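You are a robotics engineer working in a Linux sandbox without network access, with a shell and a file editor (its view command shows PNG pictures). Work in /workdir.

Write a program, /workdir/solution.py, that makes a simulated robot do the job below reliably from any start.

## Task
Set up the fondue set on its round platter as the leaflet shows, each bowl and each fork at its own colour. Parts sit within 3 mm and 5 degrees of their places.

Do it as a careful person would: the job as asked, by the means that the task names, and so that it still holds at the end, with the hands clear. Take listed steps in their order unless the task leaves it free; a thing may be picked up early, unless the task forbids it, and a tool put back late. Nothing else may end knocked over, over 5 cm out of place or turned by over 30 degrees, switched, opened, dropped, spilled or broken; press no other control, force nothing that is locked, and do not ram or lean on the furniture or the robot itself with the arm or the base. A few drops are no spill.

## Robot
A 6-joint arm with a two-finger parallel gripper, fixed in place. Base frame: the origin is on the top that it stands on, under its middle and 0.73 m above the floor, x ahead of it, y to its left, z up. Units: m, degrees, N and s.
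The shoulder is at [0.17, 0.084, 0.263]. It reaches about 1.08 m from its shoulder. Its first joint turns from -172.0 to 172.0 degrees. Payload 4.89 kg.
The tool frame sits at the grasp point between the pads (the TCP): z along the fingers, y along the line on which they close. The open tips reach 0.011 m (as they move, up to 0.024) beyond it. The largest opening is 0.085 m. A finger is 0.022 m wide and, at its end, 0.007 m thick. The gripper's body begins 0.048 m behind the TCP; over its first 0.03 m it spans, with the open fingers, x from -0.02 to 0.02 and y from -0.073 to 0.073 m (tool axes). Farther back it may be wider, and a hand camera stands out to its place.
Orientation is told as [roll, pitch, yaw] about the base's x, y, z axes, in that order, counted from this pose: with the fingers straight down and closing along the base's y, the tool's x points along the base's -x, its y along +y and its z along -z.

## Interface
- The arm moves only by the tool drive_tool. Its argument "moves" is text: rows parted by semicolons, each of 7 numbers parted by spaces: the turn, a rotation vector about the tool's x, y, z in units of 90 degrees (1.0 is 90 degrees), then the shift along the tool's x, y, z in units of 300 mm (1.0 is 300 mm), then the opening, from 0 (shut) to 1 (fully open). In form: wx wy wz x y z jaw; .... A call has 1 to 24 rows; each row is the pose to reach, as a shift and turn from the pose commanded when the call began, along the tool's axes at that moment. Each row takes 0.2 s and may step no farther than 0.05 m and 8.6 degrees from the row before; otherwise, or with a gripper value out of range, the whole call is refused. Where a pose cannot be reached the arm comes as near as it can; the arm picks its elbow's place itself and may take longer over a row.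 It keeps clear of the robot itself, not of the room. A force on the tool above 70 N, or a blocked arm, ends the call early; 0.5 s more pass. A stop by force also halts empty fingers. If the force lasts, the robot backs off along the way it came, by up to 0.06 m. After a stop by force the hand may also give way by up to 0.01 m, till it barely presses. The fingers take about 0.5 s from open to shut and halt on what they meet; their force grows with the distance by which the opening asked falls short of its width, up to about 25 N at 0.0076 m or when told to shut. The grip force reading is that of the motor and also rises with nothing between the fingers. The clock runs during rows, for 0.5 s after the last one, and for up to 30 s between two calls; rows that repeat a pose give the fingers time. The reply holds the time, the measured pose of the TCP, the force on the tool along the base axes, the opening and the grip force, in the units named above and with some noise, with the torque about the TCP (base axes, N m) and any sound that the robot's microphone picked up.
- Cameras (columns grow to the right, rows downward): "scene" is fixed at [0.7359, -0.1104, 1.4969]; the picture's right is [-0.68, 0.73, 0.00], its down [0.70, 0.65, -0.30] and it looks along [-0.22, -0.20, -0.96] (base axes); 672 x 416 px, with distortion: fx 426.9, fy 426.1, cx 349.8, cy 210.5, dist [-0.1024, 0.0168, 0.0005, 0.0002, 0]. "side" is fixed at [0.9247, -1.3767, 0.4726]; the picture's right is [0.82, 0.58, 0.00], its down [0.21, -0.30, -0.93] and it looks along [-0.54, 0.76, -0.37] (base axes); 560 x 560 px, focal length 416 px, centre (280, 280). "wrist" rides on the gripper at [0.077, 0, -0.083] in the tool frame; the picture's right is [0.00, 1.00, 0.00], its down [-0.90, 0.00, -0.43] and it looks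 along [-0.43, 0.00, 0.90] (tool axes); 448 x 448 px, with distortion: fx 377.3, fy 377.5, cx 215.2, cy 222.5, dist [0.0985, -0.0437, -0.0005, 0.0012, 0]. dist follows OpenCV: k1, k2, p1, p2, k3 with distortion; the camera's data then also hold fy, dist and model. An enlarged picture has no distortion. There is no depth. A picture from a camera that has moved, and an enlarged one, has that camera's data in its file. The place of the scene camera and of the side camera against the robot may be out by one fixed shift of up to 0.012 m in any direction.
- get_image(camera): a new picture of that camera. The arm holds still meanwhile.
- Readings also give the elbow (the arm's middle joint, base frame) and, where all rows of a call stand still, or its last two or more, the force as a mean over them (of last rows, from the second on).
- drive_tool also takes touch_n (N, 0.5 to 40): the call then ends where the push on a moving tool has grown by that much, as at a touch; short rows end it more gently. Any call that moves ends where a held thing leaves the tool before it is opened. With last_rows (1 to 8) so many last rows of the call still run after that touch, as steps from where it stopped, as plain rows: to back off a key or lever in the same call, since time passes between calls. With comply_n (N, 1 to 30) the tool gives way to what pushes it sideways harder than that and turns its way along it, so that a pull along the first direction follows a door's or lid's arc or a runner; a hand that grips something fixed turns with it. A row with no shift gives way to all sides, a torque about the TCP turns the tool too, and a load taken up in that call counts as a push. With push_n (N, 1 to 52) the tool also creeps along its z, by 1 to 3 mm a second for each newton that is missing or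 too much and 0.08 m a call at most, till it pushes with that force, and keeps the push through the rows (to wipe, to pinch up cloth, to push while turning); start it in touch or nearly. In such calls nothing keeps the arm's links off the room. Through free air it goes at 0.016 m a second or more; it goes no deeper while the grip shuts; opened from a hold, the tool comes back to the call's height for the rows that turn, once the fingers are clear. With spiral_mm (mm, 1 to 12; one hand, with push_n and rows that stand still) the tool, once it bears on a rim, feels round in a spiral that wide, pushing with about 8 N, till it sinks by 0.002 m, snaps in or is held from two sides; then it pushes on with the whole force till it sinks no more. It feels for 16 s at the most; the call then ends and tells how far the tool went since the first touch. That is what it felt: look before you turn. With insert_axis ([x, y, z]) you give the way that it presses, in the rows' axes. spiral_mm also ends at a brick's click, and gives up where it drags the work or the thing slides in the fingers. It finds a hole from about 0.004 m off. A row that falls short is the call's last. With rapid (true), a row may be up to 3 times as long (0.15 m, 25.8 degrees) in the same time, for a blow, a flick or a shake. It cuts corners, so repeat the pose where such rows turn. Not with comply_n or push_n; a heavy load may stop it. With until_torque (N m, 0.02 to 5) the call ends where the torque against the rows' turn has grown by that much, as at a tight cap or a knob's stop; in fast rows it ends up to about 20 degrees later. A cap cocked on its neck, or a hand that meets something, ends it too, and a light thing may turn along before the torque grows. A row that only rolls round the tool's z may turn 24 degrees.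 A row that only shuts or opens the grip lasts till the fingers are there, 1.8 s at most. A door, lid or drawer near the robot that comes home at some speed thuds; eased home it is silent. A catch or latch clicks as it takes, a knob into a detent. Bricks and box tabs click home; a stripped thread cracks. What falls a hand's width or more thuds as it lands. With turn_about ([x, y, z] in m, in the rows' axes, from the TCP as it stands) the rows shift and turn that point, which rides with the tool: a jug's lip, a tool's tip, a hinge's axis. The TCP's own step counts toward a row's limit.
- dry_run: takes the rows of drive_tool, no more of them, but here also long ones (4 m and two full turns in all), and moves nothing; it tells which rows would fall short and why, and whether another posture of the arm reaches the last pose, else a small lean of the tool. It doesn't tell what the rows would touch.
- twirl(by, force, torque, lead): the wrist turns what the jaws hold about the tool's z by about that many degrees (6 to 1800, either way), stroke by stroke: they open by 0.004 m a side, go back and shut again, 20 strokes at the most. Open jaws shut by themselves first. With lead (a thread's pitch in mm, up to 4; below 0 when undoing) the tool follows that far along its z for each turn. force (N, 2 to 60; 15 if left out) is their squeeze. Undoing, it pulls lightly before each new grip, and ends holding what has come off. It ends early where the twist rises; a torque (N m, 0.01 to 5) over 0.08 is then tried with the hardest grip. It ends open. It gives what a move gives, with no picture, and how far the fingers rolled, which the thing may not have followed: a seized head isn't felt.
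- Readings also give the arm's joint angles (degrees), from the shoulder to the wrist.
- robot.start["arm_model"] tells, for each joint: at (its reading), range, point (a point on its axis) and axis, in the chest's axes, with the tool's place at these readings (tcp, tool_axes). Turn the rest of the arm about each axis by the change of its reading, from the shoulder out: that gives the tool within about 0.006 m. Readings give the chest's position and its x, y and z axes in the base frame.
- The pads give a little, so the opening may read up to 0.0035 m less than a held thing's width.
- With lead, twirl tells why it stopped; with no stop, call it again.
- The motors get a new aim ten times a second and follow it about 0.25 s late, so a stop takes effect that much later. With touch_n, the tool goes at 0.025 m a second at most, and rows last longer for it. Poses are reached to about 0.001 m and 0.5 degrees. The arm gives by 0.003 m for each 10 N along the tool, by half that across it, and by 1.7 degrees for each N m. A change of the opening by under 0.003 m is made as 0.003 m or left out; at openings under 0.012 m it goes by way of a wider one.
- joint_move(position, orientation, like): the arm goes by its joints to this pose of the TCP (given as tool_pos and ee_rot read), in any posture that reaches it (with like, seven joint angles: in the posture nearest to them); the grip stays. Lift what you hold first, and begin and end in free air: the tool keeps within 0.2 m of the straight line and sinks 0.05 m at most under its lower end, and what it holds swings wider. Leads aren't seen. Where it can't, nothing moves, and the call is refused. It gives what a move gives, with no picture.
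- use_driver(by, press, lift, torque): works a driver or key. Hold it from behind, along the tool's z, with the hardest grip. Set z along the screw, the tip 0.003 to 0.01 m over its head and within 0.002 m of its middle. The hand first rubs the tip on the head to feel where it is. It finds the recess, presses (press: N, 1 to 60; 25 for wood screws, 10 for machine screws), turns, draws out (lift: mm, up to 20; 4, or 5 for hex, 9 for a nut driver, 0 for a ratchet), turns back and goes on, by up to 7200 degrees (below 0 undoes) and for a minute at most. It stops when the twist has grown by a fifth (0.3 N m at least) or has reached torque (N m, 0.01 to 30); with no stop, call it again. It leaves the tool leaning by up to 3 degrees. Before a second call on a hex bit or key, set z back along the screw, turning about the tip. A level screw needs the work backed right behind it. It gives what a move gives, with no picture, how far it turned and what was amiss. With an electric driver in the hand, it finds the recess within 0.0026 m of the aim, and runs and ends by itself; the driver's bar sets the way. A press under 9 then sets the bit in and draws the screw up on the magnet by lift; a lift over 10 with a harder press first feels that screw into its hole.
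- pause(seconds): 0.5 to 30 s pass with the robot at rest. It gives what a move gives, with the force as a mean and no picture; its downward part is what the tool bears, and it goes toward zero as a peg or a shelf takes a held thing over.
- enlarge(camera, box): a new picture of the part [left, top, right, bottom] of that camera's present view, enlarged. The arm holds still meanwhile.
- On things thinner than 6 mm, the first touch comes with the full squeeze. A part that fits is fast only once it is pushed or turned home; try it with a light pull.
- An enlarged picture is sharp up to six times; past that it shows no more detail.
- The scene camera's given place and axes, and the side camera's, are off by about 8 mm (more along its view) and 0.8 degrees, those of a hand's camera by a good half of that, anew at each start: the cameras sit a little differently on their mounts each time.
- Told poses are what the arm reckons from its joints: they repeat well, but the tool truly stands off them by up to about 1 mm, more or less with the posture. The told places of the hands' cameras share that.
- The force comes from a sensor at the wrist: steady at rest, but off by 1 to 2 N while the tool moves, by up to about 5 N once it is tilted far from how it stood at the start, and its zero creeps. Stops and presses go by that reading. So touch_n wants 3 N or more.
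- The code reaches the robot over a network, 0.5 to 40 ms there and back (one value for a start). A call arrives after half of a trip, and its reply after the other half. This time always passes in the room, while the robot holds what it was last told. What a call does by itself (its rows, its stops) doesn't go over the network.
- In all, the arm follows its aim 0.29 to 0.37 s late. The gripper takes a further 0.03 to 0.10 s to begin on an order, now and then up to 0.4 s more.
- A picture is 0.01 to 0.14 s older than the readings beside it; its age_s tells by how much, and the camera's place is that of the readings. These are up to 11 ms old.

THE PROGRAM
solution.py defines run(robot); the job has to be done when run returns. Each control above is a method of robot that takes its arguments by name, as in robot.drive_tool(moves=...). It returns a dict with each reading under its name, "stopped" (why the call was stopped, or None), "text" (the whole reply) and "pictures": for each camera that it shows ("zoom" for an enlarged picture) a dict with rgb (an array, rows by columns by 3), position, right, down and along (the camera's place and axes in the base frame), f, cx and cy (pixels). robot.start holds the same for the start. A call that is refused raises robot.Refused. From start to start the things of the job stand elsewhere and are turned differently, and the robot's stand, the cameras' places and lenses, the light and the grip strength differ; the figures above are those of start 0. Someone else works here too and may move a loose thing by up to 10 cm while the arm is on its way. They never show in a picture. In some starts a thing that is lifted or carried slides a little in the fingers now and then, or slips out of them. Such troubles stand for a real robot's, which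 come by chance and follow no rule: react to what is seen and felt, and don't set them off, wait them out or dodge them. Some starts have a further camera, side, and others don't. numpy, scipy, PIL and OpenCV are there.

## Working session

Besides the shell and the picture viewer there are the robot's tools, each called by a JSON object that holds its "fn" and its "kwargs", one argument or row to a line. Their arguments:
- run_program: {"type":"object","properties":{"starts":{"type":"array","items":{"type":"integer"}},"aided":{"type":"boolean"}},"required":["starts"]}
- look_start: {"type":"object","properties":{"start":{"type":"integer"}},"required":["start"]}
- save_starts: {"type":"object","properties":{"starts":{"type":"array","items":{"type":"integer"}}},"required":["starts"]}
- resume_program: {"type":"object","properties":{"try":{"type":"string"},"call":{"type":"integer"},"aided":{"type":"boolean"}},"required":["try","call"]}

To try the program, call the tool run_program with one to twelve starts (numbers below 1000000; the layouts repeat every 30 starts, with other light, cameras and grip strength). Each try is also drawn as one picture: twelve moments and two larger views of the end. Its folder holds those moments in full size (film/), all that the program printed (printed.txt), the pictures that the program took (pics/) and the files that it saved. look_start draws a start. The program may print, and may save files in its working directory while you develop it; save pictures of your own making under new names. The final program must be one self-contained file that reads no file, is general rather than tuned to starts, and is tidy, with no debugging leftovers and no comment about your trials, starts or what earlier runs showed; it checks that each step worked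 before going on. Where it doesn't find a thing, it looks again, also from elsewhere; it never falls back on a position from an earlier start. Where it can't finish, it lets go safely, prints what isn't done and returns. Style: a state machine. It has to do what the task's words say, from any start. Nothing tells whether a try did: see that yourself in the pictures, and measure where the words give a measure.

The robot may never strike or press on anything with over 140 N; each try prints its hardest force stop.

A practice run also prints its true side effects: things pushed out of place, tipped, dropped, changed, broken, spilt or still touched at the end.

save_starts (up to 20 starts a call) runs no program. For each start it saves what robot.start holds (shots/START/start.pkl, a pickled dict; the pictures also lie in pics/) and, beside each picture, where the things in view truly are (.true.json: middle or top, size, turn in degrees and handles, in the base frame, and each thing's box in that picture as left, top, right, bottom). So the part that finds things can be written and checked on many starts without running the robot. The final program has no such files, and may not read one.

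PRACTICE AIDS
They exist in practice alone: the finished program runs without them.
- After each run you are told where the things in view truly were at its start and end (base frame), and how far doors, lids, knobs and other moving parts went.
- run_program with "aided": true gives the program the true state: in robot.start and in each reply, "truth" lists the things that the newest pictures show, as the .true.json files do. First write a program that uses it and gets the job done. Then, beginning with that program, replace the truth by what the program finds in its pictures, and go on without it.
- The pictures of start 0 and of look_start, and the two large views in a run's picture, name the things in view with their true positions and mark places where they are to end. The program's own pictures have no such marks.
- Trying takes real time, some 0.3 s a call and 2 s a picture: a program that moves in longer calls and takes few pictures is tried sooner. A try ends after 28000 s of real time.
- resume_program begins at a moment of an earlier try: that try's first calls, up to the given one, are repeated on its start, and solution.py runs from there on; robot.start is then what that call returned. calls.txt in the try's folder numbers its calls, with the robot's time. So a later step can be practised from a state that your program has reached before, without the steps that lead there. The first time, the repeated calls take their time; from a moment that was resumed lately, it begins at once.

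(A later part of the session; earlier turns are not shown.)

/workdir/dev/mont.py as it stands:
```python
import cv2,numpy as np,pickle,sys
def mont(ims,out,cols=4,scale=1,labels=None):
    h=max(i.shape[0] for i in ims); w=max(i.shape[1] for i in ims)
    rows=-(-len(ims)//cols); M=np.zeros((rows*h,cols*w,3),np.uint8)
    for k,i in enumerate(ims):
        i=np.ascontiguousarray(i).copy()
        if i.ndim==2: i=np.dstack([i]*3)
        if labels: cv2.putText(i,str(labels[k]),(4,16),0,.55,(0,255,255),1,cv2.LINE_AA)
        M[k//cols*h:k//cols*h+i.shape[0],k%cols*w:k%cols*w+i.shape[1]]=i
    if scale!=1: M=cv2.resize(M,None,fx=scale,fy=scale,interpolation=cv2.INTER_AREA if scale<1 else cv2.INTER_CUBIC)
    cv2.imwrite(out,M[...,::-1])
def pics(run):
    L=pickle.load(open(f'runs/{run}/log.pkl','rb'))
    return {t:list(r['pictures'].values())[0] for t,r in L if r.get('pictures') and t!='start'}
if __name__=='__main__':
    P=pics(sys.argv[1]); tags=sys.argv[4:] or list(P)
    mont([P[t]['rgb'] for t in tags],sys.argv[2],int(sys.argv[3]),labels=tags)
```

```bash
cd /workdir && cat src/c_arm.py
```

```text
# ------------------------------------------------------------------ the arm's shape and its clearance

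FULL_OPENING = 0.085
SHOULDER = np.array([0.06, 0.0, 0.263])
UPPER_ARM, FOREARM = 0.425, 0.392
LINK_RADII = np.array([0.080, 0.080, 0.065, 0.060, 0.046])
ARM_MARGIN = 0.008
MAST_ANGLE = -105.0


def posture(pose):
    """Joint angles (1, 2, 4, 5, 6, 7) and the links' end points, or None out of reach."""
    tcp, x, y, z = pose[:3, 3], pose[:3, 0], pose[:3, 1], pose[:3, 2]
    wrist = tcp - 0.242 * z - SHOULDER
    if np.hypot(*wrist[:2]) < 0.2:
        return None
    j1 = np.arctan2(wrist[1], wrist[0]) - np.arcsin(0.134 / np.hypot(*wrist[:2]))
    ahead = np.array([np.cos(j1), np.sin(j1), 0])
    side = np.array([-ahead[1], ahead[0], 0])
    if abs(z @ side) > 0.95:
        return None
    link = unit(z[2] * -ahead + (z @ ahead) * UP)
    knuckle = wrist - 0.1 * link
    out, up = knuckle @ ahead, knuckle[2]
    bend = (out ** 2 + up ** 2 - UPPER_ARM ** 2 - FOREARM ** 2) / (2 * UPPER_ARM * FOREARM)
    if not -0.92 < bend < 0.965:
        return None
    j4 = np.arccos(bend)
    j2 = np.arctan2(out, up) - np.arctan2(FOREARM * np.sin(j4), UPPER_ARM + FOREARM * bend)
    j5 = j2 + j4 + np.arctan2(link[2], link @ ahead)
    joints = np.degrees([j1, j2, j4, j5, np.arccos(z @ side), np.arctan2(y @ link, -x @ link)])
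    if joints[0] < MAST_ANGLE or abs(joints[5]) > 168 or not -55 < joints[3] < 200:
        return None
    elbow = UPPER_ARM * (np.sin(j2) * ahead + np.cos(j2) * UP)
    links = [(0.138 * side, elbow + 0.138 * side), (elbow + 0.007 * side, knuckle - 0.127 * side),
             (knuckle - 0.127 * side, knuckle), (knuckle, wrist), (wrist, wrist + 0.11 * z)]
    return joints, np.array(links) + SHOULDER


def finger_reach(gap):
    """How far the finger tips stand out beyond the TCP."""
    return np.sqrt(0.0572 ** 2 - (gap / 2 - 0.005) ** 2) - 0.0332


def hand_boxes(gap):
    """Boxes in the tool frame, for y >= 0: pad, finger, linkage, body and camera mount."""
    tip, half = finger_reach(gap), gap / 2
    boxes = np.array([[-0.011, half, tip - 0.02, 0.011, half + 0.010, tip],
                      [-0.012, half, tip - 0.04, 0.012, half + 0.016, tip - 0.018],
                      [-0.020, max(half - 0.012, 0), -0.05, 0.020, half + 0.031, tip - 0.036],
                      [-0.020, -0.1, -0.100, 0.020, 0.062 + 0.13 * gap, -0.048],
                      [-0.042, -0.1, -0.150, 0.042, 0.042, -0.075],
                      [-0.064, -0.1, -0.116, 0.103, 0.024, -0.072]])
    return boxes[:, :3], boxes[:, 3:]


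def load_distance(solids, points):
    """Signed distances from points, given in a part's frame, to that part."""
    nearest = []
    for start, end, radius in solids:
        length = norm(end - start)
        along = (points - start) @ (end - start) / length
        across = norm(points - start - np.outer(along / length, end - start), axis=1)
        outside = np.stack([across - radius, np.maximum(-along, along - length)], 1)
        nearest.append(norm(np.maximum(outside, 0), axis=1) + np.minimum(outside.max(1), 0))
    return np.min(nearest, 0)


class Space:
    """Tells how much room the arm, the hand and a held part have among the obstacles."""

    def __init__(self, balls):
        self.points, self.radii = balls[:, :3], balls[:, 3]

    def arm_room(self, pose):
        found = posture(pose)
        if found is None:
            return -1.0
        room = 1.0
        for (start, end), radius in zip(found[1], LINK_RADII):
            low = min(start[2], end[2])
            near = self.points[:, 2] > low - radius - 0.05
            gaps = line_distance(self.points[near], start, end) - self.radii[near]
            room = min(room, gaps.min(initial=low - TRAY_TOP) - radius - ARM_MARGIN)
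        return room

    def hand_room(self, pose, gap):
        low, high = hand_boxes(gap)
        local = apply(inverse(pose), self.points)
        local[:, 1] = abs(local[:, 1])
        near = (abs(local - [0.02, 0, -0.06]) < [0.14, 0.13, 0.14]).all(1)
        gaps = box_distance(local[near], low, high).min(1) - self.radii[near]
        rise = pose[2, :3] * [1, -np.sign(pose[2, 1]), 1]
        lowest = pose[2, 3] + (np.where(rise > 0, low, high) @ rise).min()
        return gaps.min(initial=lowest + 0.005)

    def load_room(self, pose, kind):
        local = apply(inverse(pose), self.points)
        near = norm(local, axis=1) < 0.3
        gaps = load_distance(SOLIDS[kind], local[near]) - self.radii[near]
        balls = OUTLINES[kind]
        return gaps.min(initial=(apply(pose, balls[:, :3])[:, 2] - balls[:, 3]).min() - TRAY_TOP)

    def room(self, poses, gap, load=None, give_up=-0.02):
        """The least room along the poses; load is (kind, the part's pose in the tool frame)."""
        least = 1.0
        for pose in poses:
            least = min(least, self.arm_room(pose))
            if least > give_up:
                least = min(least, self.hand_room(pose, gap))
            if least > give_up and load:
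                least = min(least, self.load_room(pose @ load[1], load[0]))
            if least <= give_up:
                break
        return least


def lean_and_yaw(pose):
    """Splits the tool's orientation; the yaw is unwound as the last joint has to turn."""
    lean = swing(-UP, pose[:3, 2])
    yaw = azimuth(rotation(-lean) @ -pose[:3, 0])
    wrist = pose[:3, 3] - 0.242 * pose[:3, 2] - SHOULDER
    found = posture(pose)
    natural = found[0][0] - found[0][5] if found else azimuth(wrist) - 15
    return lean, natural + wrap(yaw - natural)


def between(start, end, step=0.045, turn=8.0):
    """Poses along the straight way from one pose (left out) to another."""
    (lean0, yaw0), (lean1, yaw1) = lean_and_yaw(start), lean_and_yaw(end)
    shift = end[:3, 3] - start[:3, 3]
    count = int(max(norm(shift) / step, (abs(yaw1 - yaw0) + norm(lean1 - lean0)) / turn) + 0.999)
    return [frame(start[:3, 3] + f * shift,
                  rotation(lean0 + f * (lean1 - lean0)) @ rotation((yaw0 + f * (yaw1 - yaw0)) * UP) @ FINGERS_DOWN)
            for f in np.linspace(0, 1, max(count, 1) + 1)[1:]]


def along_way(corners, step=0.045, turn=8.0):
    return [pose for start, end in zip(corners, corners[1:]) for pose in between(start, end, step, turn)]


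def detours(start, end):
    """Corners to put between two poses, from the shortest way to ever wider ones."""
    def at_height(pose, z):
        return shifted(pose, max(z - pose[2, 3], 0) * UP)

    yield []
    low, middle = min(start[2, 3], end[2, 3]), (start[:3, 3] + end[:3, 3]) / 2
    for z in low + np.array([0.015, 0.035, 0.07, 0.12, 0.18, 0.25, 0.32]):
        above_start, above_end = at_height(start, z), at_height(end, z)
        yield [above_start, above_end]
        halfway = between(above_start, above_end, 0.01)
        for out in (0.07, 0.15):
            yield [above_start, shifted(halfway[len(halfway) // 2], [out, 0, 0]), above_end]
    random = np.random.default_rng(0)
    for _ in range(120):
        z = low + random.uniform(0.02, 0.32)
        via = [*(middle[:2] + random.normal([0.06, 0], 0.1)), z]
        yield [at_height(start, z * random.integers(2)), frame(via, start[:3, :3]),
               frame(via, end[:3, :3]), at_height(end, z * random.integers(2))]


def find_way(space, start, end, gap, load=None):
    """Corners of a short way between two poses, or None. Only near its ends may it be tight."""
    ends = [(pose[:3, 3], max(space.room([pose], gap, load), -0.03)) for pose in (start, end)]
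    if ends[1][1] < 0:
        return None
    for wanted in (0.014, 0.004):
        for vias in detours(start, end):
            corners = [start]
            for pose in vias + [end]:
                if not np.allclose(pose, corners[-1], atol=1e-4):
                    corners.append(pose)
            if all(max(space.room([pose], gap, load), -0.03)
                   >= min(wanted, *(room - 0.002 + 15 * wanted * norm(pose[:3, 3] - at) for at, room in ends))
                   for pose in along_way(corners, 0.015, 5.0)):
                return corners[1:]
    return None


# ------------------------------------------------------------------ driving the arm

class Setback(Exception):
    """A step did not go as planned."""


class Arm:
    """Drives the tool by absolute poses and keeps track of the pose last commanded."""

    def __init__(self, robot):
        self.robot = robot
        self.read(robot.start)
        self.aim = self.pose
        self.opening = min(self.gap, FULL_OPENING)

    def read(self, reply):
        axes = Rotation.from_euler("xyz", reply["ee_rot"], degrees=True).as_matrix() @ FINGERS_DOWN
        self.pose = frame(reply["tool_pos"], axes)
        self.gap = reply["finger_gap"]

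    def send(self, poses, **options):
        steps = [inverse(self.aim) @ pose for pose in poses]
        rows = [[*rotation_vector(step[:3, :3]) / 90, *step[:3, 3] / 0.3, self.opening / FULL_OPENING]
                for step in steps]
        reply = self.robot.drive_tool(moves=";".join(" ".join(f"{value:.5f}" for value in row) for row in rows),
                                      **options)
        self.read(reply)
        return reply

    def step_back(self, passed):
        """Goes back from the limit of the arm's reach to the last pose that it passed before."""
        nearest = np.argmin([norm(pose - self.pose) for pose in passed])
        self.aim, back = self.pose, passed[max(nearest - 1, 0)]
        self.send(between(self.aim, back)[:22] + [back])

    def drive(self, poses, **options):
        """Runs through the poses, one to a row; tells whether a touch ended it early."""
        while poses:
            back = self.aim[:3, :3].T
            batch = list(itertools.takewhile(lambda pose: np.trace(back @ pose[:3, :3]) > -0.9, poses[:24]))
            poses = poses[len(batch):]
            reply = self.send(batch, **options)
            stopped, fell_short = reply["stopped"], "out of reach" in reply["text"]
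            if stopped and "row's line" in stopped:
                line = batch[-1][:3, 3] - self.aim[:3, 3]
                done = (self.pose[:3, 3] - self.aim[:3, 3]) @ line / (line @ line + 1e-12)
                self.aim = shifted(self.aim, done * line)
                return True
            if fell_short:
                self.step_back([self.aim, *batch])
            if stopped or fell_short or norm(batch[-1][:3, 3] - self.pose[:3, 3]) > 0.015:
                self.aim = self.pose
                raise Setback(stopped or "the arm fell short")
            self.aim = batch[-1]
        return False

    def move(self, *corners, step=0.045, turn=8.0, rest=2, **options):
        poses = along_way([self.aim, *corners], step, turn) or [self.aim]
        return self.drive(poses + poses[-1:] * rest, **options)

    def shift(self, shift, step=0.02):
        self.move(shifted(self.aim, shift), step=step)

    def feel(self, pose, force=3.0, step=0.003):
        """Creeps toward the pose; tells whether it met something on the way."""
        return self.move(pose, step=step, rest=0, touch_n=force)

    def set_opening(self, opening):
        self.opening = float(np.clip(opening, 0, FULL_OPENING))
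        self.drive([self.aim] * 3)
```

```bash
cd /workdir && cat src/e_shapes.py src/f_vision.py
```

```text
# ------------------------------------------------------------------ what the parts look like

ALL, NEAR, FAR = 0, 1, -1


class Shape:
    """The edges of a part, in its own frame.

    rims:    (radius, height, half that shows, frame if not the part's own) of circles
    bodies:  (frame, profile of (radius, height)) of turned bodies, which give outlines
    bulges:  (radius, height, roundness, steepest slope) of rounded bands, which give outlines too
    lines:   (corners, the way their face looks) of chains of straight edges
    covers:  (height, inner radius, outer radius) of discs that hide what lies behind them
    patches: (colour, or None for the part's own, points) of places that show a colour
    """

    def __init__(self, rims=(), bodies=(), bulges=(), lines=(), covers=(), patches=()):
        self.bulges, self.covers, self.patches = bulges, covers, patches
        rows = []
        for radius, height, half, *place in rims:
            place = place[0] if place else frame()
            out = circle(1.0, int(np.clip(radius / 0.0007, 14, 72)), start=0.1)
            rows.append(np.c_[apply(place, radius * out + height * UP), np.cross(UP, out) @ place[:3, :3].T,
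                              half * out @ place[:3, :3].T])
        for corners, facing in lines:
            for start, end in itertools.pairwise(np.array(corners, float)):
                points = np.linspace(start, end, int(norm(end - start) / 0.008) + 5)[1:-1]
                rows.append(np.c_[points, np.tile([*unit(end - start), *facing], (len(points), 1))])
        self.creases = np.vstack(rows)
        self.bodies = []
        for place, profile in bodies:
            steps = []
            for low, high in zip(np.array(profile), np.array(profile[1:])):
                count, slope = int(norm(high - low) / 0.005) + 1, unit(high - low)
                steps += [[*(low + (high - low) * (k + 0.5) / count), slope[1], -slope[0]] for k in range(count)]
            self.bodies.append((place, np.array(steps)))

    def edges(self, eye):
        """Points on the edges, their directions, and which of them show from the eye."""
        points, directions = [self.creases[:, :3]], [self.creases[:, 3:6]]
        shown = [((eye - points[0]) * self.creases[:, 6:]).sum(1) >= 0]
        for place, steps in self.bodies:
            seen_from = apply(inverse(place), eye)
            radius, height, outward, upward = steps.T
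            cosine = (radius * outward + (height - seen_from[2]) * upward) / (norm(seen_from[:2]) * outward + 1e-9)
            for sign in (1, -1):
                a = np.arctan2(seen_from[1], seen_from[0]) + sign * np.arccos(np.clip(cosine, -1, 1))
                point = np.c_[radius * np.cos(a), radius * np.sin(a), height]
                normal = np.c_[outward * np.cos(a), outward * np.sin(a), upward]
                points.append(apply(place, point))
                directions.append(np.cross(normal, point - seen_from) @ place[:3, :3].T)
                shown.append(abs(cosine) < 0.9)
        for radius, height, roundness, steepest in self.bulges:
            out = circle(1.0, 48)
            ahead, above = out @ eye - radius + roundness, eye[2] - height
            slope = np.arctan2(above, ahead) - np.arccos(np.minimum(roundness / np.hypot(above, ahead), 1))
            normal = np.cos(slope)[:, None] * out + np.sin(slope)[:, None] * UP
            points.append((radius - roundness) * out + height * UP + roundness * normal)
            directions.append(np.cross(normal, points[-1] - eye))
            shown.append(abs(slope) < np.radians(steepest))
        points, directions, shown = np.vstack(points), np.vstack(directions), np.concatenate(shown)
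        for height, inner, outer in self.covers:
            share = (height - points[:, 2]) / (eye[2] - points[:, 2] + 1e-9)
            passing = norm(points[:, :2] + share[:, None] * (eye[:2] - points[:, :2]), axis=1)
            shown &= ~((share > 1e-3) & (share < 1) & (passing > inner) & (passing < outer))
        return points, directions, shown


SEAT_RIMS = [(0.0261, 0.0263, ALL), (0.0245, 0.0263, NEAR), (0.0239, 0.0235, FAR)]


@functools.cache
def platter_shape(free_seats=(), free_middle=False):
    rims, bodies = [(0.1452, 0.0195, ALL)], []
    for angle in TUBE_ANGLE.values():
        tube = frame(polar(TUBE_CIRCLE, angle))
        rims += [(0.0072, 0.0815, ALL, tube), (0.0039, 0.0810, ALL, tube), (0.0105, PLATTER_TOP, NEAR, tube)]
        bodies.append((tube, [(0.007, 0.035), (0.007, 0.080)]))
    for colour in free_seats:
        rims += [(*rim, frame(polar(SEAT_CIRCLE, SEAT_ANGLE[colour]))) for rim in SEAT_RIMS]
    if free_middle:
        rims += [(0.0328, 0.0297, ALL), (0.0305, 0.0297, ALL)]
        rims += [(r, 0.0335, ALL, frame(polar(LEG_CIRCLE, a))) for r in (0.0082, 0.0056) for a in LEG_ANGLES]
    patches = [(colour, circle(0.010, 4, polar(SEAT_CIRCLE, angle, 0.026))) for colour, angle in SEAT_ANGLE.items()]
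    return Shape(rims, bodies, patches=patches)


def rectangle(back, front, right, left, height):
    return [(x, y, height) for x, y in ((back, right), (front, right), (front, left), (back, left), (back, right))]


POT_HANDLE = frame([0.066, 0, 0.0565], rotation([0, 90, 0]))
TINE = [(0, 0.023), (0.0012, 0.023), (0.0012, 0.004), (0.0023, 0), (0.0034, 0.004), (0.0034, 0.0285), (0.0018, 0.0357)]
SHAPES = dict(
    seat=Shape(SEAT_RIMS),
    burner=Shape(
        rims=[(0.0289, 0.030, ALL), (0.0269, 0.030, ALL), (0.0271, 0.022, FAR), (0.0286, 0.0004, NEAR)],
        bodies=[(frame(), [(0.0289, 0.002), (0.0289, 0.028)])],
        covers=[(0.030, 0.027, 0.029), (0.0218, 0, 0.0287), (0.012, 0, 0.0284)],
        patches=[("steel", circle(0.014, 8, 0.025 * UP))]),
    top=Shape(
        rims=[(0.0300, 0.0083, ALL), (0.0150, 0.023, ALL), (0.0130, 0.023, ALL), (0.0156, 0.0106, NEAR)]
        + [(0.0024, 0.0100, ALL, frame(polar(0.0225, a))) for a in range(0, 360, 45)],
        covers=[(0.023, 0, 0.0152), (0.016, 0, 0.015)],
        patches=[("brass", circle(0.022, 8, 0.009 * UP, np.pi / 8))]),
    bowl=Shape(
        rims=[(0.0286, 0.0354, ALL), (0.0260, 0.0351, ALL)],
        bodies=[(frame(), [(0.0289, 0.018), (0.0289, 0.034)])],
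        bulges=[(0.0291, 0.017, 0.020, 50)],
        covers=[(0.034, 0, 0.0284), (0.020, 0, 0.0284)],
        patches=[(None, circle(0.017, 8, 0.026 * UP))]),
    stand=Shape(
        rims=[(0.0655, 0.088, ALL), (0.0537, 0.088, ALL), (0.0657, 0.0782, NEAR), (0.0520, 0.0785, FAR)],
        bodies=[(frame(polar(LEG_CIRCLE, a)), [(0.0036, 0.012), (0.0036, 0.078)]) for a in LEG_ANGLES],
        covers=[(0.0879, 0.0535, 0.0658), (0.0791, 0.0525, 0.0655)],
        patches=[("iron", circle(0.060, 12, 0.088 * UP))]),
    pot=Shape(
        rims=[(0.0623, 0.085, ALL), (0.0595, 0.085, ALL), (0.0109, 0.1022, ALL, POT_HANDLE)],
        bodies=[(POT_HANDLE, [(0.0069, 0.006), (0.0069, 0.018)]),
                (POT_HANDLE, [(0.0101, 0.024), (0.0115, 0.058), (0.0109, 0.098)])],
        bulges=[(0.070, 0.045, 0.072, 45)],
        covers=[(0.0849, 0, 0.061)],
        patches=[("steel", circle(0.040, 8, 0.083 * UP))]),
    ring=Shape(
        rims=[(0.0641, 0.008, ALL), (0.0273, 0.028, ALL), (0.0289, 0.0165, NEAR), (0.0277, 0.0147, FAR)]
        + [(0.0034, 0, ALL, spun(a) @ frame([0.043, 0, 0.0123], rotation([0, 14, 0]))) for a in range(0, 360, 60)],
        covers=[(height, 0.0272, 0.0282) for height in (0.028, 0.025, 0.022, 0.019)],
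        patches=[("steel", circle(0.052, 12, 0.011 * UP, np.pi / 12))]),
    fork=Shape(
        rims=[(0.0061, 0.2284, ALL), (0.0060, 0.2057, NEAR)],
        bodies=[(frame(), [(0.0017, 0.040), (0.0017, 0.135)]),
                (frame(), [(0.0050, 0.147), (0.0059, 0.180), (0.0060, 0.226)])],
        lines=[([(side * x, face * 0.0008, z) for x, z in TINE], (0, face, 0)) for side in (1, -1) for face in (1, -1)],
        covers=[(0.2283, 0, 0.0056), (0.18, 0, 0.0055), (0.146, 0, 0.004)],
        patches=[(None, np.outer([0.212, 0.217, 0.222, 0.226], UP))]),
    rack=Shape(
        lines=[(rectangle(-0.017, 0.017, -0.132, 0.132, RACK_TOP), UP), (rectangle(*TRAY, TRAY_TOP)[:4], UP),
               (rectangle(*TRAY, TRAY_TOP)[3:], (-1, 0, 0.3))]
        + [([(x, -0.132, TRAY_TOP), (x, 0.132, TRAY_TOP)], (x, 0, 0)) for x in (-0.017, 0.017)]
        + [([(x, y - 0.004, RACK_TOP), (x, y + 0.004, RACK_TOP)], UP) for x in (-0.002, 0.002) for y in SLOTS],
        patches=[("wood", np.array([[0.009, y, RACK_TOP] for y in SLOTS]))]),
)


# ------------------------------------------------------------------ pictures and fitting shapes to them

# Ranges of hue (degrees), saturation and brightness.
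COLOURS = dict(red=(-22, 11, 0.4, 1, 0.04, 2), yellow=(39, 68, 0.48, 1, 0.04, 2), green=(80, 170, 0.22, 1, 0.04, 2),
               blue=(195, 245, 0.28, 1, 0.04, 2), purple=(252, 320, 0.25, 1, 0.04, 2), white=(0, 360, 0, 0.22, 0.18, 2),
               brass=(33, 62, 0.3, 1, 0.04, 2), iron=(0, 360, 0, 0.25, 0, 0.55), steel=(0, 360, 0, 0.27, 0, 2),
               wood=(5, 28, 0.3, 1, 0.04, 2), paper=(0, 360, 0, 0.17, 0.4, 2), table=(20, 52, 0.17, 0.55, 0.22, 2))
EDGE_CONTRAST = 5.0


def told_pose(picture):
    u, _, v = np.linalg.svd(np.array([picture["right"], picture["down"], picture["along"]]).T)
    return frame(picture["position"], u @ v)


def edge_tensor(rgb):
    """Products of the colour gradients; in deep shade, where the grain is strong, they are taken more coarsely."""
    tones = 16 * np.sqrt(rgb.astype(np.float32) + 4)
    fine, coarse = (cv2.GaussianBlur(tones, (0, 0), size) for size in (0.7, 1.6))
    brightest = cv2.blur(cv2.dilate(coarse.max(2), np.ones((9, 9))), (9, 9))
    shade = np.clip((135 - brightest) / 35, 0, 1)[..., None]
    gx, gy = (((1 - shade) * cv2.Scharr(fine, -1, *order) + 3 * shade * cv2.Scharr(coarse, -1, *order)) / 32
              for order in ((1, 0), (0, 1)))
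    return np.dstack([(gx * gx).sum(2), (gx * gy).sum(2), (gy * gy).sum(2)])


class Camera:
    """The wrist camera: its told place on the tool, that place's error, and the gains that undo its colour cast."""

    def __init__(self, mount):
        self.mount, self.error, self.balance = mount, np.zeros(6), np.ones(3)

    def viewpoint(self, target, distance, yaw, pitch):
        """The tool pose from which the target is in the middle of the picture."""
        pose = hand_pose((0, 0, 0), yaw, pitch)
        return shifted(pose, target - apply(pose @ self.mount, distance * UP))


class View:
    """One undistorted picture of the wrist camera, with the fingers masked out."""

    def __init__(self, picture, gap, camera):
        self.camera, self.told = camera, told_pose(picture)
        self.tool = self.told @ inverse(camera.mount)
        f, cx, cy = picture["f"], picture["cx"] - 0.5, picture["cy"] - 0.5
        self.matrix = np.array([[f, 0, cx], [0, picture.get("fy", f), cy], [0, 0, 1]])
        self.rgb = np.ascontiguousarray(picture["rgb"])
        self.free = np.full(self.rgb.shape[:2], 255, np.uint8)
        if "dist" in picture:
            maps = cv2.initUndistortRectifyMap(self.matrix, np.array(picture["dist"], float), None, self.matrix,
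                                               self.rgb.shape[1::-1], cv2.CV_32FC1)
            self.rgb = cv2.remap(self.rgb, *maps, cv2.INTER_CUBIC, borderMode=cv2.BORDER_REPLICATE)
            self.free = cv2.remap(self.free, *maps, cv2.INTER_NEAREST)
        for low, high in zip(*(corners[:3] for corners in hand_boxes(gap))):
            for side in (1, -1):
                corners = np.array(list(itertools.product(*zip(low, high)))) * [1, side, 1]
                corners[:, 1] = side * np.maximum(side * corners[:, 1], gap / 2)
                pixels = self.project(apply(self.tool, corners))
                cv2.fillConvexPoly(self.free, cv2.convexHull(pixels.clip(-9000, 9000).astype(np.int32)), 0)
        self.free = cv2.erode(self.free, np.ones((5, 5), np.uint8), borderValue=0)
        self.tensor = edge_tensor(self.rgb)
        self.maps = {}

    @property
    def pose(self):
        return self.told @ nudged(self.camera.error)

    def project(self, points):
        rays = apply(inverse(self.pose), points) @ self.matrix.T
        return rays[..., :2] / np.maximum(rays[..., 2:], 1e-3)

    def on_level(self, pixels, height):
        """Where the rays through the pixels meet a level plane."""
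        rays = np.c_[pixels, np.ones(len(pixels))] @ np.linalg.inv(self.matrix).T @ self.pose[:3, :3].T
        return self.pose[:3, 3] + rays * ((height - self.pose[2, 3]) / np.minimum(rays[:, 2:], -1e-3))

    def scale(self, point):
        """Pixels to the metre at a point."""
        return self.matrix[0, 0] / norm(point - self.pose[:3, 3])

    @staticmethod
    def sample(image, pixels):
        flat = np.ascontiguousarray(pixels.reshape(len(pixels), -1, 2), np.float32)
        return cv2.remap(image, flat, None, cv2.INTER_LINEAR).reshape(pixels.shape[:-1] + image.shape[2:])

    def sight(self, points, others=()):
        """The points' pixels, and which of them neither the fingers nor other things hide."""
        pixels, eye = self.project(points), self.pose[:3, 3]
        seen = self.sample(self.free, pixels) == 255
        middle = points.mean(0)
        size = norm(points - middle, axis=1).max()
        for kind, place in others:
            if seen.any() and line_distance(place[None, :3, 3], eye, middle)[0] < size + EXTENT[kind]:
                back = inverse(place)
                seen &= ~hidden(SOLIDS[kind], apply(back, eye), apply(back, points))
        return pixels, seen

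    def edges(self, shape, pose, others=()):
        """The shape's edge points that are in sight, with their pixels and normals, and their share."""
        eye = self.pose[:3, 3]
        points, directions, shown = shape.edges(apply(inverse(pose), eye))
        points, directions = apply(pose, points[shown]), directions[shown] @ pose[:3, :3].T
        pixels, seen = self.sight(points, others)
        run = self.project(points + 1e-4 * directions / norm(directions, axis=1)[:, None]) - pixels
        normals = run[:, ::-1] * [1, -1] / (norm(run, axis=1)[:, None] + 1e-12)
        return points[seen], pixels[seen], normals[seen], seen.mean()

    def across(self, pixels, normals, offsets):
        """Steepness across each edge at the offsets, and how clearly an edge runs that way there."""
        xx, xy, yy = np.moveaxis(self.sample(self.tensor, pixels[:, None] + offsets[:, None] * normals[:, None]), 2, 0)
        nx, ny = normals[:, :1], normals[:, 1:]
        power, total = np.maximum(xx * nx * nx + 2 * xy * nx * ny + yy * ny * ny, 0), xx + yy + 1e-6
        return np.sqrt(power), (power / total) ** 6 * total / (total + EDGE_CONTRAST ** 2)

    def colour(self, name):
        if name not in self.maps:
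            balanced = (cv2.blur(self.rgb, (3, 3)) * self.camera.balance / 255).astype(np.float32)
            hue, saturation, value = cv2.split(cv2.cvtColor(balanced, cv2.COLOR_RGB2HSV))
            start, end, least, most, darkest, brightest = COLOURS[name]
            inside = ((hue - start) % 360 <= end - start) & (least <= saturation) & (saturation <= most)
            inside &= (darkest <= value) & (value <= brightest)
            is_plain = (self.free > 0) & (inside | (value > 0.06))
            self.maps[name] = np.where(is_plain, 255 * inside, 90).astype(np.uint8)
        return self.maps[name]

    def edge_map(self, sector, slack):
        """How clearly an edge faces one of twelve ways, within so many pixels of each pixel."""
        if (sector, slack) not in self.maps:
            xx, xy, yy = np.moveaxis(self.tensor, 2, 0)
            nx, ny, _ = polar(1, 15 * sector)
            total = xx + yy + 1e-6
            clear = ((xx * nx * nx + 2 * xy * nx * ny + yy * ny * ny) / total) ** 8 * total / (total + 2 * EDGE_CONTRAST ** 2)
            near = cv2.dilate(clear.astype(np.float32), np.ones((2 * slack + 1,) * 2))
            near = 0.7 * cv2.blur(near, (2 * slack + 1,) * 2) + 0.3 * near
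            self.maps[sector, slack] = np.where(self.free, 255 * near, 80).astype(np.uint8)
        return self.maps[sector, slack]


def hidden(solids, eye, points):
    """Which points one of the cylinders hides from the eye."""
    blocked = np.zeros(len(points), bool)
    for start, end, radius in solids:
        length, axis = norm(end - start), unit(end - start)
        rays, offset = points - eye, eye - start
        rise = rays @ axis + 1e-12
        ends = np.sort([-(offset @ axis) / rise, (length - offset @ axis) / rise], 0).clip(0, 0.99)
        flat, base = rays - np.outer(rise, axis), offset - (offset @ axis) * axis
        share = np.clip(-(flat @ base) / ((flat * flat).sum(1) + 1e-12), *ends)
        blocked |= (ends[1] > ends[0]) & (norm(base + share[:, None] * flat, axis=1) < radius + 0.001)
    return blocked


def match(shape, pose, views, others=()):
    """How well the edges in sight are borne out (0 to 1), and how much of the shape is in sight."""
    clear, share = [np.zeros(0)], 0.0
    for view in views:
        _, pixels, normals, seen = view.edges(shape, pose, others)
        share = max(share, seen)
        if len(pixels):
            slack = max(0.6, 0.0004 * view.scale(pose[:3, 3]))
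            clear.append(view.across(pixels, normals, np.array([-slack, 0, slack]))[1].max(1))
    clear = np.concatenate(clear)
    return clear.sum() / (len(clear) + 3), share


def edge_gaps(view, shape, pose, reach, others):
    """Edge points, how far the picture's edges lie from them, their weights and their sensitivity."""
    points, pixels, normals, _ = view.edges(shape, pose, others)
    if not len(points):
        return np.zeros((0, 3)), np.zeros(0), np.zeros(0), np.zeros((0, 3))
    scale = view.scale(points.mean(0))
    width = max(reach * scale, 0.9)
    step = max(0.5, width / 6)
    offsets = step * np.arange(-np.ceil(2.2 * width / step), np.ceil(2.2 * width / step) + 1)
    steep, clear = view.across(pixels, normals, offsets)
    window = np.exp(-0.5 * (offsets / width) ** 2)
    if reach > 0.001:
        pull = clear ** 2 * window
        gaps, weights = pull @ offsets / (pull.sum(1) + 1e-6), pull.max(1)
    else:
        peaks = (steep[:, 1:-1] >= steep[:, :-2]) & (steep[:, 1:-1] > steep[:, 2:])
        merit = peaks * (clear * np.sqrt(steep) * window)[:, 1:-1]
        row, best = np.arange(len(points)), merit.argmax(1) + 1
        before, at, after = steep[row, best - 1], steep[row, best], steep[row, best + 1]
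        gaps = offsets[best] + step * np.clip(0.5 * (before - after) / np.minimum(before - 2 * at + after, -1e-6), -1, 1)
        weights = (merit.max(1) > 0) * clear[row, best] / (1 + (gaps / width) ** 2) ** 2
    local = apply(inverse(view.pose), points)
    slope = np.c_[normals, -(normals * local[:, :2]).sum(1) / local[:, 2]] * (view.matrix[0, 0] / local[:, 2:])
    return points, gaps, weights / (0.5 + 0.0008 * scale) ** 2, slope @ view.pose[:3, :3].T


def nudged(change):
    return frame(change[:3], rotation(np.degrees(change[3:])))


def fit(shape, pose, views, spread, reach=0.004, others=(), about=None, camera=None):
    """Moves the shape onto the pictures' edges.

    spread tells how far it may be off: three shifts and three turns, in the frame about.
    With a camera, the camera's place on its mount is fitted too.
    """
    about = frame(pose[:3, 3]) if about is None else about
    pivot = about[:3, 3]
    basis = np.kron(np.eye(2), about[:3, :3]) * np.r_[spread[:3], np.radians(spread[3:])]
    mount = np.r_[[0.006] * 3, np.radians([0.6] * 3)] * (camera is not None)
    start, amount = shifted(pose, -pivot), np.zeros(12)
    if camera:
        amount[6:] = camera.error / mount
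    stages = [r for r in (0.012, 0.008, 0.005, 0.0035, 0.0025, 0.0017, 0.0012) if r <= reach]
    for stage in sorted(stages * 2, reverse=True) + [0.001, 0.0007, 0.0005, 0.0005]:
        normal, side = np.eye(12), -amount
        for view in views:
            points, gaps, weights, slope = edge_gaps(view, shape, pose, stage, others)
            eye, arms = view.pose, points - pivot - basis[:3] @ amount[:6]
            rows = np.c_[np.c_[slope, np.cross(arms, slope)] @ basis,
                         -np.c_[slope @ eye[:3, :3], np.cross(points - eye[:3, 3], slope) @ eye[:3, :3]] * mount]
            normal += rows.T @ (rows * weights[:, None])
            side = side + rows.T @ (gaps * weights) * (1.6 if stage > 0.001 else 1.0)
        amount += np.linalg.solve(normal, side)
        pose = shifted(nudged(basis @ amount[:6]) @ start, pivot)
        if camera:
            camera.error = mount * amount[6:]
    return pose


def colour_share(shape, own_colour, pose, views, others=()):
    """How many of the shape's patches in sight have their colour (0 to 1)."""
    shares = [0.5]
    for view in views:
        for colour, points in shape.patches:
            pixels, seen = view.sight(apply(pose, points), others)
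            shares += list(view.sample(view.colour(colour or own_colour), pixels)[seen] / 255)
    return np.mean(shares)


def sweep(shape, own_colour, guesses, views, span, step):
    """Slides each guessed pose over a square of the table; returns the best places, best first."""
    count = 2 * int(span / step) + 1
    grid = np.array([[step, 0, -step * (count // 2)], [0, step, -step * (count // 2)], [0, 0, 0]])
    found = []
    for guess, view in itertools.product(guesses, views):
        eye = view.pose
        points, directions, shown = shape.edges(apply(inverse(guess), eye[:3, 3]))
        chosen = np.flatnonzero(shown)[::int(shown.sum() / 60) + 1]
        points, directions = apply(guess, points[chosen]), directions[chosen] @ guess[:3, :3].T
        run = view.project(points + 1e-4 * directions) - view.project(points)
        sectors = np.round(np.degrees(np.arctan2(-run[:, 0], run[:, 1])) / 15).astype(int) % 12
        slack = int(np.clip(0.8 * step * view.scale(guess[:3, 3]), 1, 6))
        edges = [(view.edge_map(sector, slack), point) for sector, point in zip(sectors, points)]
        colours = [(view.colour(colour or own_colour), point) for colour, points in shape.patches
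                   for point in apply(guess, points)]
        lens, score = view.matrix @ eye[:3, :3].T, 1.0
        for layers, floor in ((edges, 0.0), (colours, 0.3)):
            total = np.zeros((count, count), np.float32)
            for image, point in layers:
                total += cv2.warpPerspective(image, lens @ (grid + np.outer(point - eye[:3, 3], UP)), (count, count),
                                             borderValue=50, flags=cv2.INTER_NEAREST | cv2.WARP_INVERSE_MAP)
            score = score * (floor + (1 - floor) * total / (255 * len(layers)))
        for _ in range(4):
            row, column = np.unravel_index(score.argmax(), score.shape)
            found.append((score[row, column], shifted(guess, grid @ [column, row, 1])))
            cv2.circle(score, (int(column), int(row)), int(0.02 / step), 0, -1)
    return [pose for _, pose in sorted(found, key=lambda entry: -entry[0])]
```

```bash
cd /workdir && cat dev/data.py dev/trace.py dev/resume.py dev/summ.py dev/sub.py; python3 dev/summ.py 022 40 2>&1 | cut -c1-200 | head -120
```

```text
import pickle,glob,sys,time
sys.path.insert(0,'dev')
for f in sorted(glob.glob('src/[a-g]_*.py')): exec(compile(open(f).read(),f,'exec'))
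from mont import mont
np.set_printoptions(suppress=True,precision=2,linewidth=160)
NAMES={'burner':'spirit burner','top':'burner top','stand':'iron pot stand','pot':'fondue pot','ring':'splash ring','platter':'fondue platter'}
TH=dict(burner=.03,top=.023,bowl=.036,stand=.088,pot=.085,ring=.028,fork=.23,platter=.082)
RUNS=['014_start16']+[f'016_start{s}' for s in (31,32,35,38,39,44)]
def load(run): return [(t,r) for t,r in pickle.load(open(f'runs/{run}/log.pkl','rb')) if 'wrist' in r['pictures'] or ('zoom' in r['pictures'] and r['pictures']['zoom']['rgb'].shape[0]==448)]
def mkview(r,cam):
    p=list(r['pictures'].values())[0]
    if cam.mount is None: cam.mount=inverse(r['tool'])@told_pose(p)
    return View(p,r['gap'],cam)
def truth(r,name):
    kind=name.split()[-1]; n=NAMES.get(kind) or name.replace(' bowl',' sauce bowl').replace(' fork',' fondue fork')
    for q in r['truth']:
        if q['name']==n: return spun(q['yaw'],q['centre'])@frame([-.048*(kind=="pot"),0,-TH[kind]/2]),q['tilt']
    return None,None
def draw(v,items,k=2,box=None):
    im=cv2.resize(v.rgb,None,fx=k,fy=k,interpolation=cv2.INTER_CUBIC)
    for shape,pose,*o in items:
        for u in (v.edges(shape,pose,*o)[1]+.5)*k-.5: cv2.circle(im,tuple(int(round(a*16)) for a in u),16,(0,255,255),-1,cv2.LINE_AA,4)
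    return im
def loadcam(run):
    c=Camera(None); c.error=pickle.load(open('tmp/cams.pkl','rb'))[run]; return c
def scene_at(run,call,state=None):
    c=[s for s in pickle.load(open(f'runs/{run}/states.pkl','rb')) if s[0]<=call and state in(None,s[1])][-1]; d=pickle.loads(c[2])
    S=Scene(); S.leaflet=d['leaflet']; cam=Camera(None); cam.__dict__.update(d['camera'])
    for t,q in zip(S.things,d['things']): t.__dict__.update(q)
    return S,cam,{t.name:t for t in S.things},d
_L={}
def pics(run,a,b=None):
    if run not in _L: _L.clear(); _L[run]=pickle.load(open(f'runs/{run}/log.pkl','rb'))
    return [(t,r) for t,r in _L[run] if a<=int(t.split('_')[0])<=(b or a)]
def views(run,cam,a,b=None): return [mkview(r,cam) for t,r in pics(run,a,b)]


# ---- development tracing (not part of the final program)
import pickle,time,builtins,traceback
_f=open('trace.txt','w')
def print(*a): builtins.print(*a,file=_f,flush=True)
np.set_printoptions(suppress=True,linewidth=200)
NAMES={'burner':'spirit burner','top':'burner top','stand':'iron pot stand','pot':'fondue pot','ring':'splash ring','platter':'fondue platter'}
TH=dict(burner=.03,top=.023,bowl=.036,stand=.088,pot=.085,ring=.028,fork=.23,platter=.082)
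def tname(t): return NAMES.get(t.kind) or (f'{t.colour} sauce bowl' if t.kind=='bowl' else f'{t.colour} fondue fork')
class Spy:
    def __init__(s,r): s.r=r; s.start=r.start; s.Refused=r.Refused; s.log=[]; s.truth={}; s.tag=''; s.n=0; s.job=None; s.t=0; s.states=[]
    def __getattr__(s,n):
        def f(**k):
            rep=getattr(s.r,n)(**k); s.n+=1; s.t=rep.get('time_s',s.t)
            for t in rep.get('truth',[]): s.truth[t['name']]=t
            if rep.get('pictures'): s.log.append((f'{s.n}_{s.tag}',dict(rep,tool=s.job.arm.pose,gap=s.job.arm.gap)))
            if rep['stopped'] and 'as much as was asked' not in rep['stopped']: print('   STOP',s.n,rep['stopped'][:100],rep.get('force'),rep.get('tool_pos'),rep.get('finger_gap'))
            for k in rep:
                if 'heard' in k or 'leant' in k or 'out of reach' in k: print('   NOTE',s.n,k,str(rep[k])[:100])
            return rep
        return f
def terr(r,t):
    q=r.truth.get(tname(t))
    if q is None or t.pose is None: return ''
    sym=SYMMETRY[t.kind]
    return f"[vs truth {((apply(t.pose,[.048*(t.kind=='pot'),0,TH[t.kind]/2])-q['centre'])*1000).round(1)} y{wrap(yaw_of(t.pose)-q['yaw'],sym) if sym else 0:.1f} t{q['tilt']}]"
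def snapshot(job):
    d={k:v for k,v in job.__dict__.items() if k not in('step','robot','arm','scene','camera','part','rack_views','platter_views','part_views')}
    return pickle.dumps(dict(job=d,things=[dict(t.__dict__) for t in job.scene.things],leaflet=job.scene.leaflet,camera=dict(job.camera.__dict__),part=job.part and job.part.name,aim=job.arm.aim,opening=job.arm.opening,nviews=(len(job.rack_views),len(job.platter_views))))
def restore(job,blob):
    d=pickle.loads(blob); job.__dict__.update(d['job']); job.scene.leaflet=d['leaflet']; job.camera.__dict__.update(d['camera']); job.arm.aim=d['aim']; job.arm.opening=d['opening']
    for t,q in zip(job.scene.things,d['things']):
        t.__dict__.update(q)
        if t.name==d['part']: job.part=t
    v=job.picture(); job.rack_views=[v]*d['nviews'][0]; job.platter_views=[v]*d['nviews'][1]
RESUME=None
def run(robot):
    r=Spy(robot); job=r.job=Job(r); step=job.step
    def traced(state):
        r.tag=(job.part.name+'_' if job.part else '')+state.name; n0=r.n; c0=time.process_time(); r.states.append((r.n,state.name,snapshot(job)))
        nxt=step(state); p=job.part; s=''
        if p is not None and p.pose is not None and state.name not in('SURVEY',):
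            s=f"{p.name} {(p.position*1000).round(1)} t{tilt_of(p.pose):.1f} gap {job.arm.gap*1000:.1f} {terr(r,p)}"
            if state.name in('LOWER','CHECK') and job.spot is None: s+=f" err {(job.errors(p)*[1000,1000,1,1]).round(1)} placed {p.placed}"
            if state.name in('APPROACH','CARRY'): l,y=lean_and_yaw(job.arm.aim); s+=f" lean {l[:2].round()} yaw {y:.0f}"
        if state.name in('SURVEY','CALIBRATE'): s='doubt: '+', '.join(t.name for t in job.scene.things if t.in_doubt)
        if state.name=='CALIBRATE': s+=f" cam {(job.camera.error[:3]*1000).round(1)} {np.degrees(job.camera.error[3:]).round(2)} leaflet {len(job.scene.leaflet)} {terr(r,job.scene.platter)}"
        if 'RACK' in state.name and job.scene.rack.pose is not None: s=f"rack {(job.scene.rack.position*1000).round()} yaw {yaw_of(job.scene.rack.pose):.1f} pulled {job.pulled:.3f}"
        print(f"{n0:4d} {state.name:9s} cpu{time.process_time()-c0:4.1f} {s}")
        return nxt
    job.step=traced
    try:
        if RESUME:
            r.n=RESUME[0]; restore(job,RESUME[2]); state=State[RESUME[1]]
            while state is not State.DONE and r.n<RESUME[0]+RESUME[3]: state=job.step(state)
        else: job.run()
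    except Exception: print(traceback.format_exc()); builtins.print(traceback.format_exc()[-600:])
    finally:
        pickle.dump(r.log,open('log.pkl','wb')); pickle.dump(r.states,open('states.pkl','wb'))
        builtins.print('undone:',[p.name for p in job.scene.parts if not p.placed],'setbacks',job.setbacks,'calls',r.n,'t',r.t)
"""resume.py RUN CALL [STATE] [maxcalls]: builds solution.py that goes on from the state that began after CALL calls"""
import sys,pickle,os
run,call=sys.argv[1],int(sys.argv[2])
c=[s for s in pickle.load(open(f'runs/{run}/states.pkl','rb')) if s[0]==call and (len(sys.argv)<4 or s[1]==sys.argv[3])][0]
os.system('python3 dev/build.py dev/trace.py')
open('solution.py','a').write(f"RESUME={(*c,int(sys.argv[4]) if len(sys.argv)>4 else 9999)!r}\n"); print(c[:2])
"""summ.py RUNPREFIX [maxlines]: setbacks, notes and unplaced checks with context"""
import sys,glob,re
for f in sorted(glob.glob(f'runs/{sys.argv[1]}*/trace.txt')):
    L=open(f).read().split('\n'); out=[]; 
    for i,l in enumerate(L):
        if re.match(r'[A-Za-z_]+[: ]',l) and 'is set up' not in l or 'NOTE' in l or 'STOP' in l or ('CHECK' in l and 'placed False' in l) or 'TURN_POT' in l:
            n=next((m.group(1) for k in L[i:] if (m:=re.match(r' *(\d+) ',k))),'')
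            out.append(f"{n if not l[:1] in ' 0123456789' else ''} {l.strip()[:170]}")
    print('==',f.split('/')[1],len(out)); print('\n'.join(out[:int(sys.argv[2]) if len(sys.argv)>2 else 14]))
def sub(f,a,b):
    f=f if '/' in f else __import__('glob').glob(f'src/{f}_*.py')[0]
    s=open(f).read(); assert s.count(a)==1,(f,a,s.count(a)); open(f,'w').write(s.replace(a,b))
def between(f,a,b,new):
    f=__import__('glob').glob(f'src/{f}_*.py')[0]
    s=open(f).read(); i=s.index(a); j=s.index(b,i); open(f,'w').write(s[:i]+new+s[j:])
== 022_start60 9
138 APPROACH: the yellow bowl is not where it was seen
346 CARRY: the platter does not show
355 CARRY: the platter does not show
364 CARRY: the platter does not show
373 CARRY: the platter does not show
382 CARRY: the platter does not show
391 CARRY: the platter does not show
415 Giving up: the ring could not be set in its place
426 Not done: the ring is not in its place; the red fork is not in its place; the purple fork is not in its place; the white fork is not in its place; the blue fork is not in
== 022_start62 3
 284 CHECK     cpu 0.5 pot [ 255.3 -480.9  102.5] t0.0 gap 25.9 [vs truth [ 0.7  0.8 -0. ] y-0.0 t0] err [0.4 0.3 0.  1.4] placed False
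 288 TURN_POT  cpu 0.1 pot [ 255.3 -480.9  102.5] t0.0 gap 66.9 [vs truth [-0.3  1.8 -0. ] y1.0 t0]
 455 CHECK     cpu 0.4 red fork [ 153.1 -411.4   22.2] t4.2 gap 25.3 [vs truth [ 1.6  1.3 -0.2] y0.0 t4] err [5.  0.1 4.2 0. ] placed False
== 022_start63 50
398 CHECK: the yellow fork is not where it was seen
 398 CHECK     cpu 0.7 yellow fork [ 318.7 -342.6   22. ] t0.0 gap 24.8 [vs truth [3.7 0.4 0. ] y0.0 t1] err [0.3 0.  0.  0. ] placed False
424 INSERT: the yellow fork does not go into its tube
471 INSERT: the yellow fork does not go into its tube
518 INSERT: the yellow fork does not go into its tube
565 INSERT: the yellow fork does not go into its tube
616 INSERT: the yellow fork does not go into its tube
669 INSERT: the yellow fork does not go into its tube
 NOTE 741 out of reach, approached as far as the arm can row 2 (row 2: joint 6 at its end (1 is at the shoulder); short by 0.002 m and 9.0 degrees)
725 INSERT: the arm fell short
 806 CHECK     cpu 0.3 ring [ 322.5 -468.1  186.2] t5.2 gap 72.8 [vs truth [0.4 1.4 1.2] y0.0 t5] err [1.  5.1 5.2 0. ] placed False
826 LOWER: the ring does not go down into its place
852 LOWER: the ring does not go down into its place
878 LOWER: the ring does not go down into its place
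904 LOWER: the ring does not go down into its place
941 Giving up: the ring could not be set in its place
941 RETURN_RACK: there is no free way
946 RETURN_RACK: there is no free way
951 RETURN_RACK: there is no free way
956 RETURN_RACK: there is no free way
961 RETURN_RACK: there is no free way
966 RETURN_RACK: there is no free way
971 RETURN_RACK: there is no free way
976 RETURN_RACK: there is no free way
981 RETURN_RACK: there is no free way
986 RETURN_RACK: there is no free way
991 RETURN_RACK: there is no free way
996 RETURN_RACK: there is no free way
1001 RETURN_RACK: there is no free way
1006 RETURN_RACK: there is no free way
1011 RETURN_RACK: there is no free way
1016 RETURN_RACK: there is no free way
1021 RETURN_RACK: there is no free way
1026 RETURN_RACK: there is no free way
1031 RETURN_RACK: there is no free way
1036 RETURN_RACK: there is no free way
1041 RETURN_RACK: there is no free way
1046 RETURN_RACK: there is no free way
1051 RETURN_RACK: there is no free way
1056 RETURN_RACK: there is no free way
== 022_start65 5
 77 CHECK     cpu 0.2 burner [ 298.8 -482.7   24.1] t0.0 gap 70.5 [vs truth [-2.2  1.3  2.1] y0.0 t0] err [2.  2.3 0.  0. ] placed False
81 GRASP: the burner is not between the fingers
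 178 CHECK     cpu 0.2 white bowl [ 351.5 -578.1   21.7] t4.3 gap 70.5 [vs truth [ 1.3  2.4 -0.4] y0.0 t0] err [1.3 0.3 4.3 0. ] placed False
 STOP 371 stopped in row 5: the held thing left the tool; the commanded pose is now the measured one [0.1, -0.2, 0.3] [0.4322, -0.9328, 0.091] 0.0
370 LIFT: stopped in row 5: the held thing left the tool; the commanded pose is now the measured one
== 022_start68 8
 STOP 32 stopped in row 5: the held thing left the tool; the commanded pose is now the measured one [0.0, 0.6, -0.6] [0.4824, -0.1862, 0.0805] 0.0
31 LIFT: stopped in row 5: the held thing left the tool; the commanded pose is now the measured one
 STOP 176 stopped in row 7: the held thing left the tool; the commanded pose is now the measured one [0.0, -0.7, 1.0] [0.4699, -0.3213, 0.1295] 0.0
174 CARRY: stopped in row 7: the held thing left the tool; the commanded pose is now the measured one
 353 CHECK     cpu 0.7 pot [ 249.2 -490.2  107.9] t4.2 gap 26.5 [vs truth [-0.2 -0.4  0.2] y0.0 t4] err [3.9 5.2 4.2 0.7] placed False
470 CHECK: the green fork is not where it was seen
 470 CHECK     cpu 0.6 green fork [ 355.1 -416.3   22. ] t0.0 gap 25.3 [vs truth [ 3.1 -1.3  0. ] y0.0 t1] err [0.3 0.  0.  0. ] placed False
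 532 CHECK     cpu 0.3 red fork [ 139.4 -424.8   22.2] t2.7 gap 25.3 [vs truth [ 2.  -0.2  0. ] y0.0 t2] err [3.5 0.  2.7 0. ] placed False
== 022_start69 1
 84 CHECK     cpu 0.2 burner [ 308.7 -430.8   24.6] t0.0 gap 70.0 [vs truth [ 0.7 -0.8  2.6] y0.0 t0] err [1.4 3.  0.  0. ] placed False
== 022_start70 10
31 GRASP: the blue bowl is not between the fingers
49 GRASP: the blue bowl is not between the fingers
317 LOWER: the stand does not go down into its place
343 LOWER: the stand does not go down into its place
369 LOWER: the stand does not go down into its place
395 LOWER: the stand does not go down into its place
421 LOWER: the stand does not go down into its place
447 LOWER: the stand does not go down into its place
484 Giving up: the stand could not be set in its place
495 Not done: the stand is not in its place; the pot is not in its place; the ring is not in its place; the red fork is not in its place; the purple fork is not in its place;
== 022_start71 5
 283 CHECK     cpu 0.5 pot [ 322.  -473.5  102.8] t0.0 gap 26.0 [vs truth [0.9 0.7 0.3] y0.5 t0] err [0.9 0.7 0.  1.5] placed False
 287 TURN_POT  cpu 0.1 pot [ 322.  -473.5  102.8] t0.0 gap 65.6 [vs truth [-0.1  0.7  0.3] y1.5 t0]
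435 CHECK: the yellow fork is not where it was seen
 435 CHECK     cpu 0.7 yellow fork [ 321.4 -346.4   21.9] t0.0 gap 24.9 [vs truth [ 4.4  0.6 -0.1] y0.0 t1] err [0.4 0.  0.  0. ] placed False
 495 CHECK     cpu 0.3 white fork [ 318.  -598.4   22.1] t5.0 gap 24.9 [vs truth [-0.1  0.1 -0.3] y0.0 t5] err [6.  0.2 5.  0. ] placed False
```

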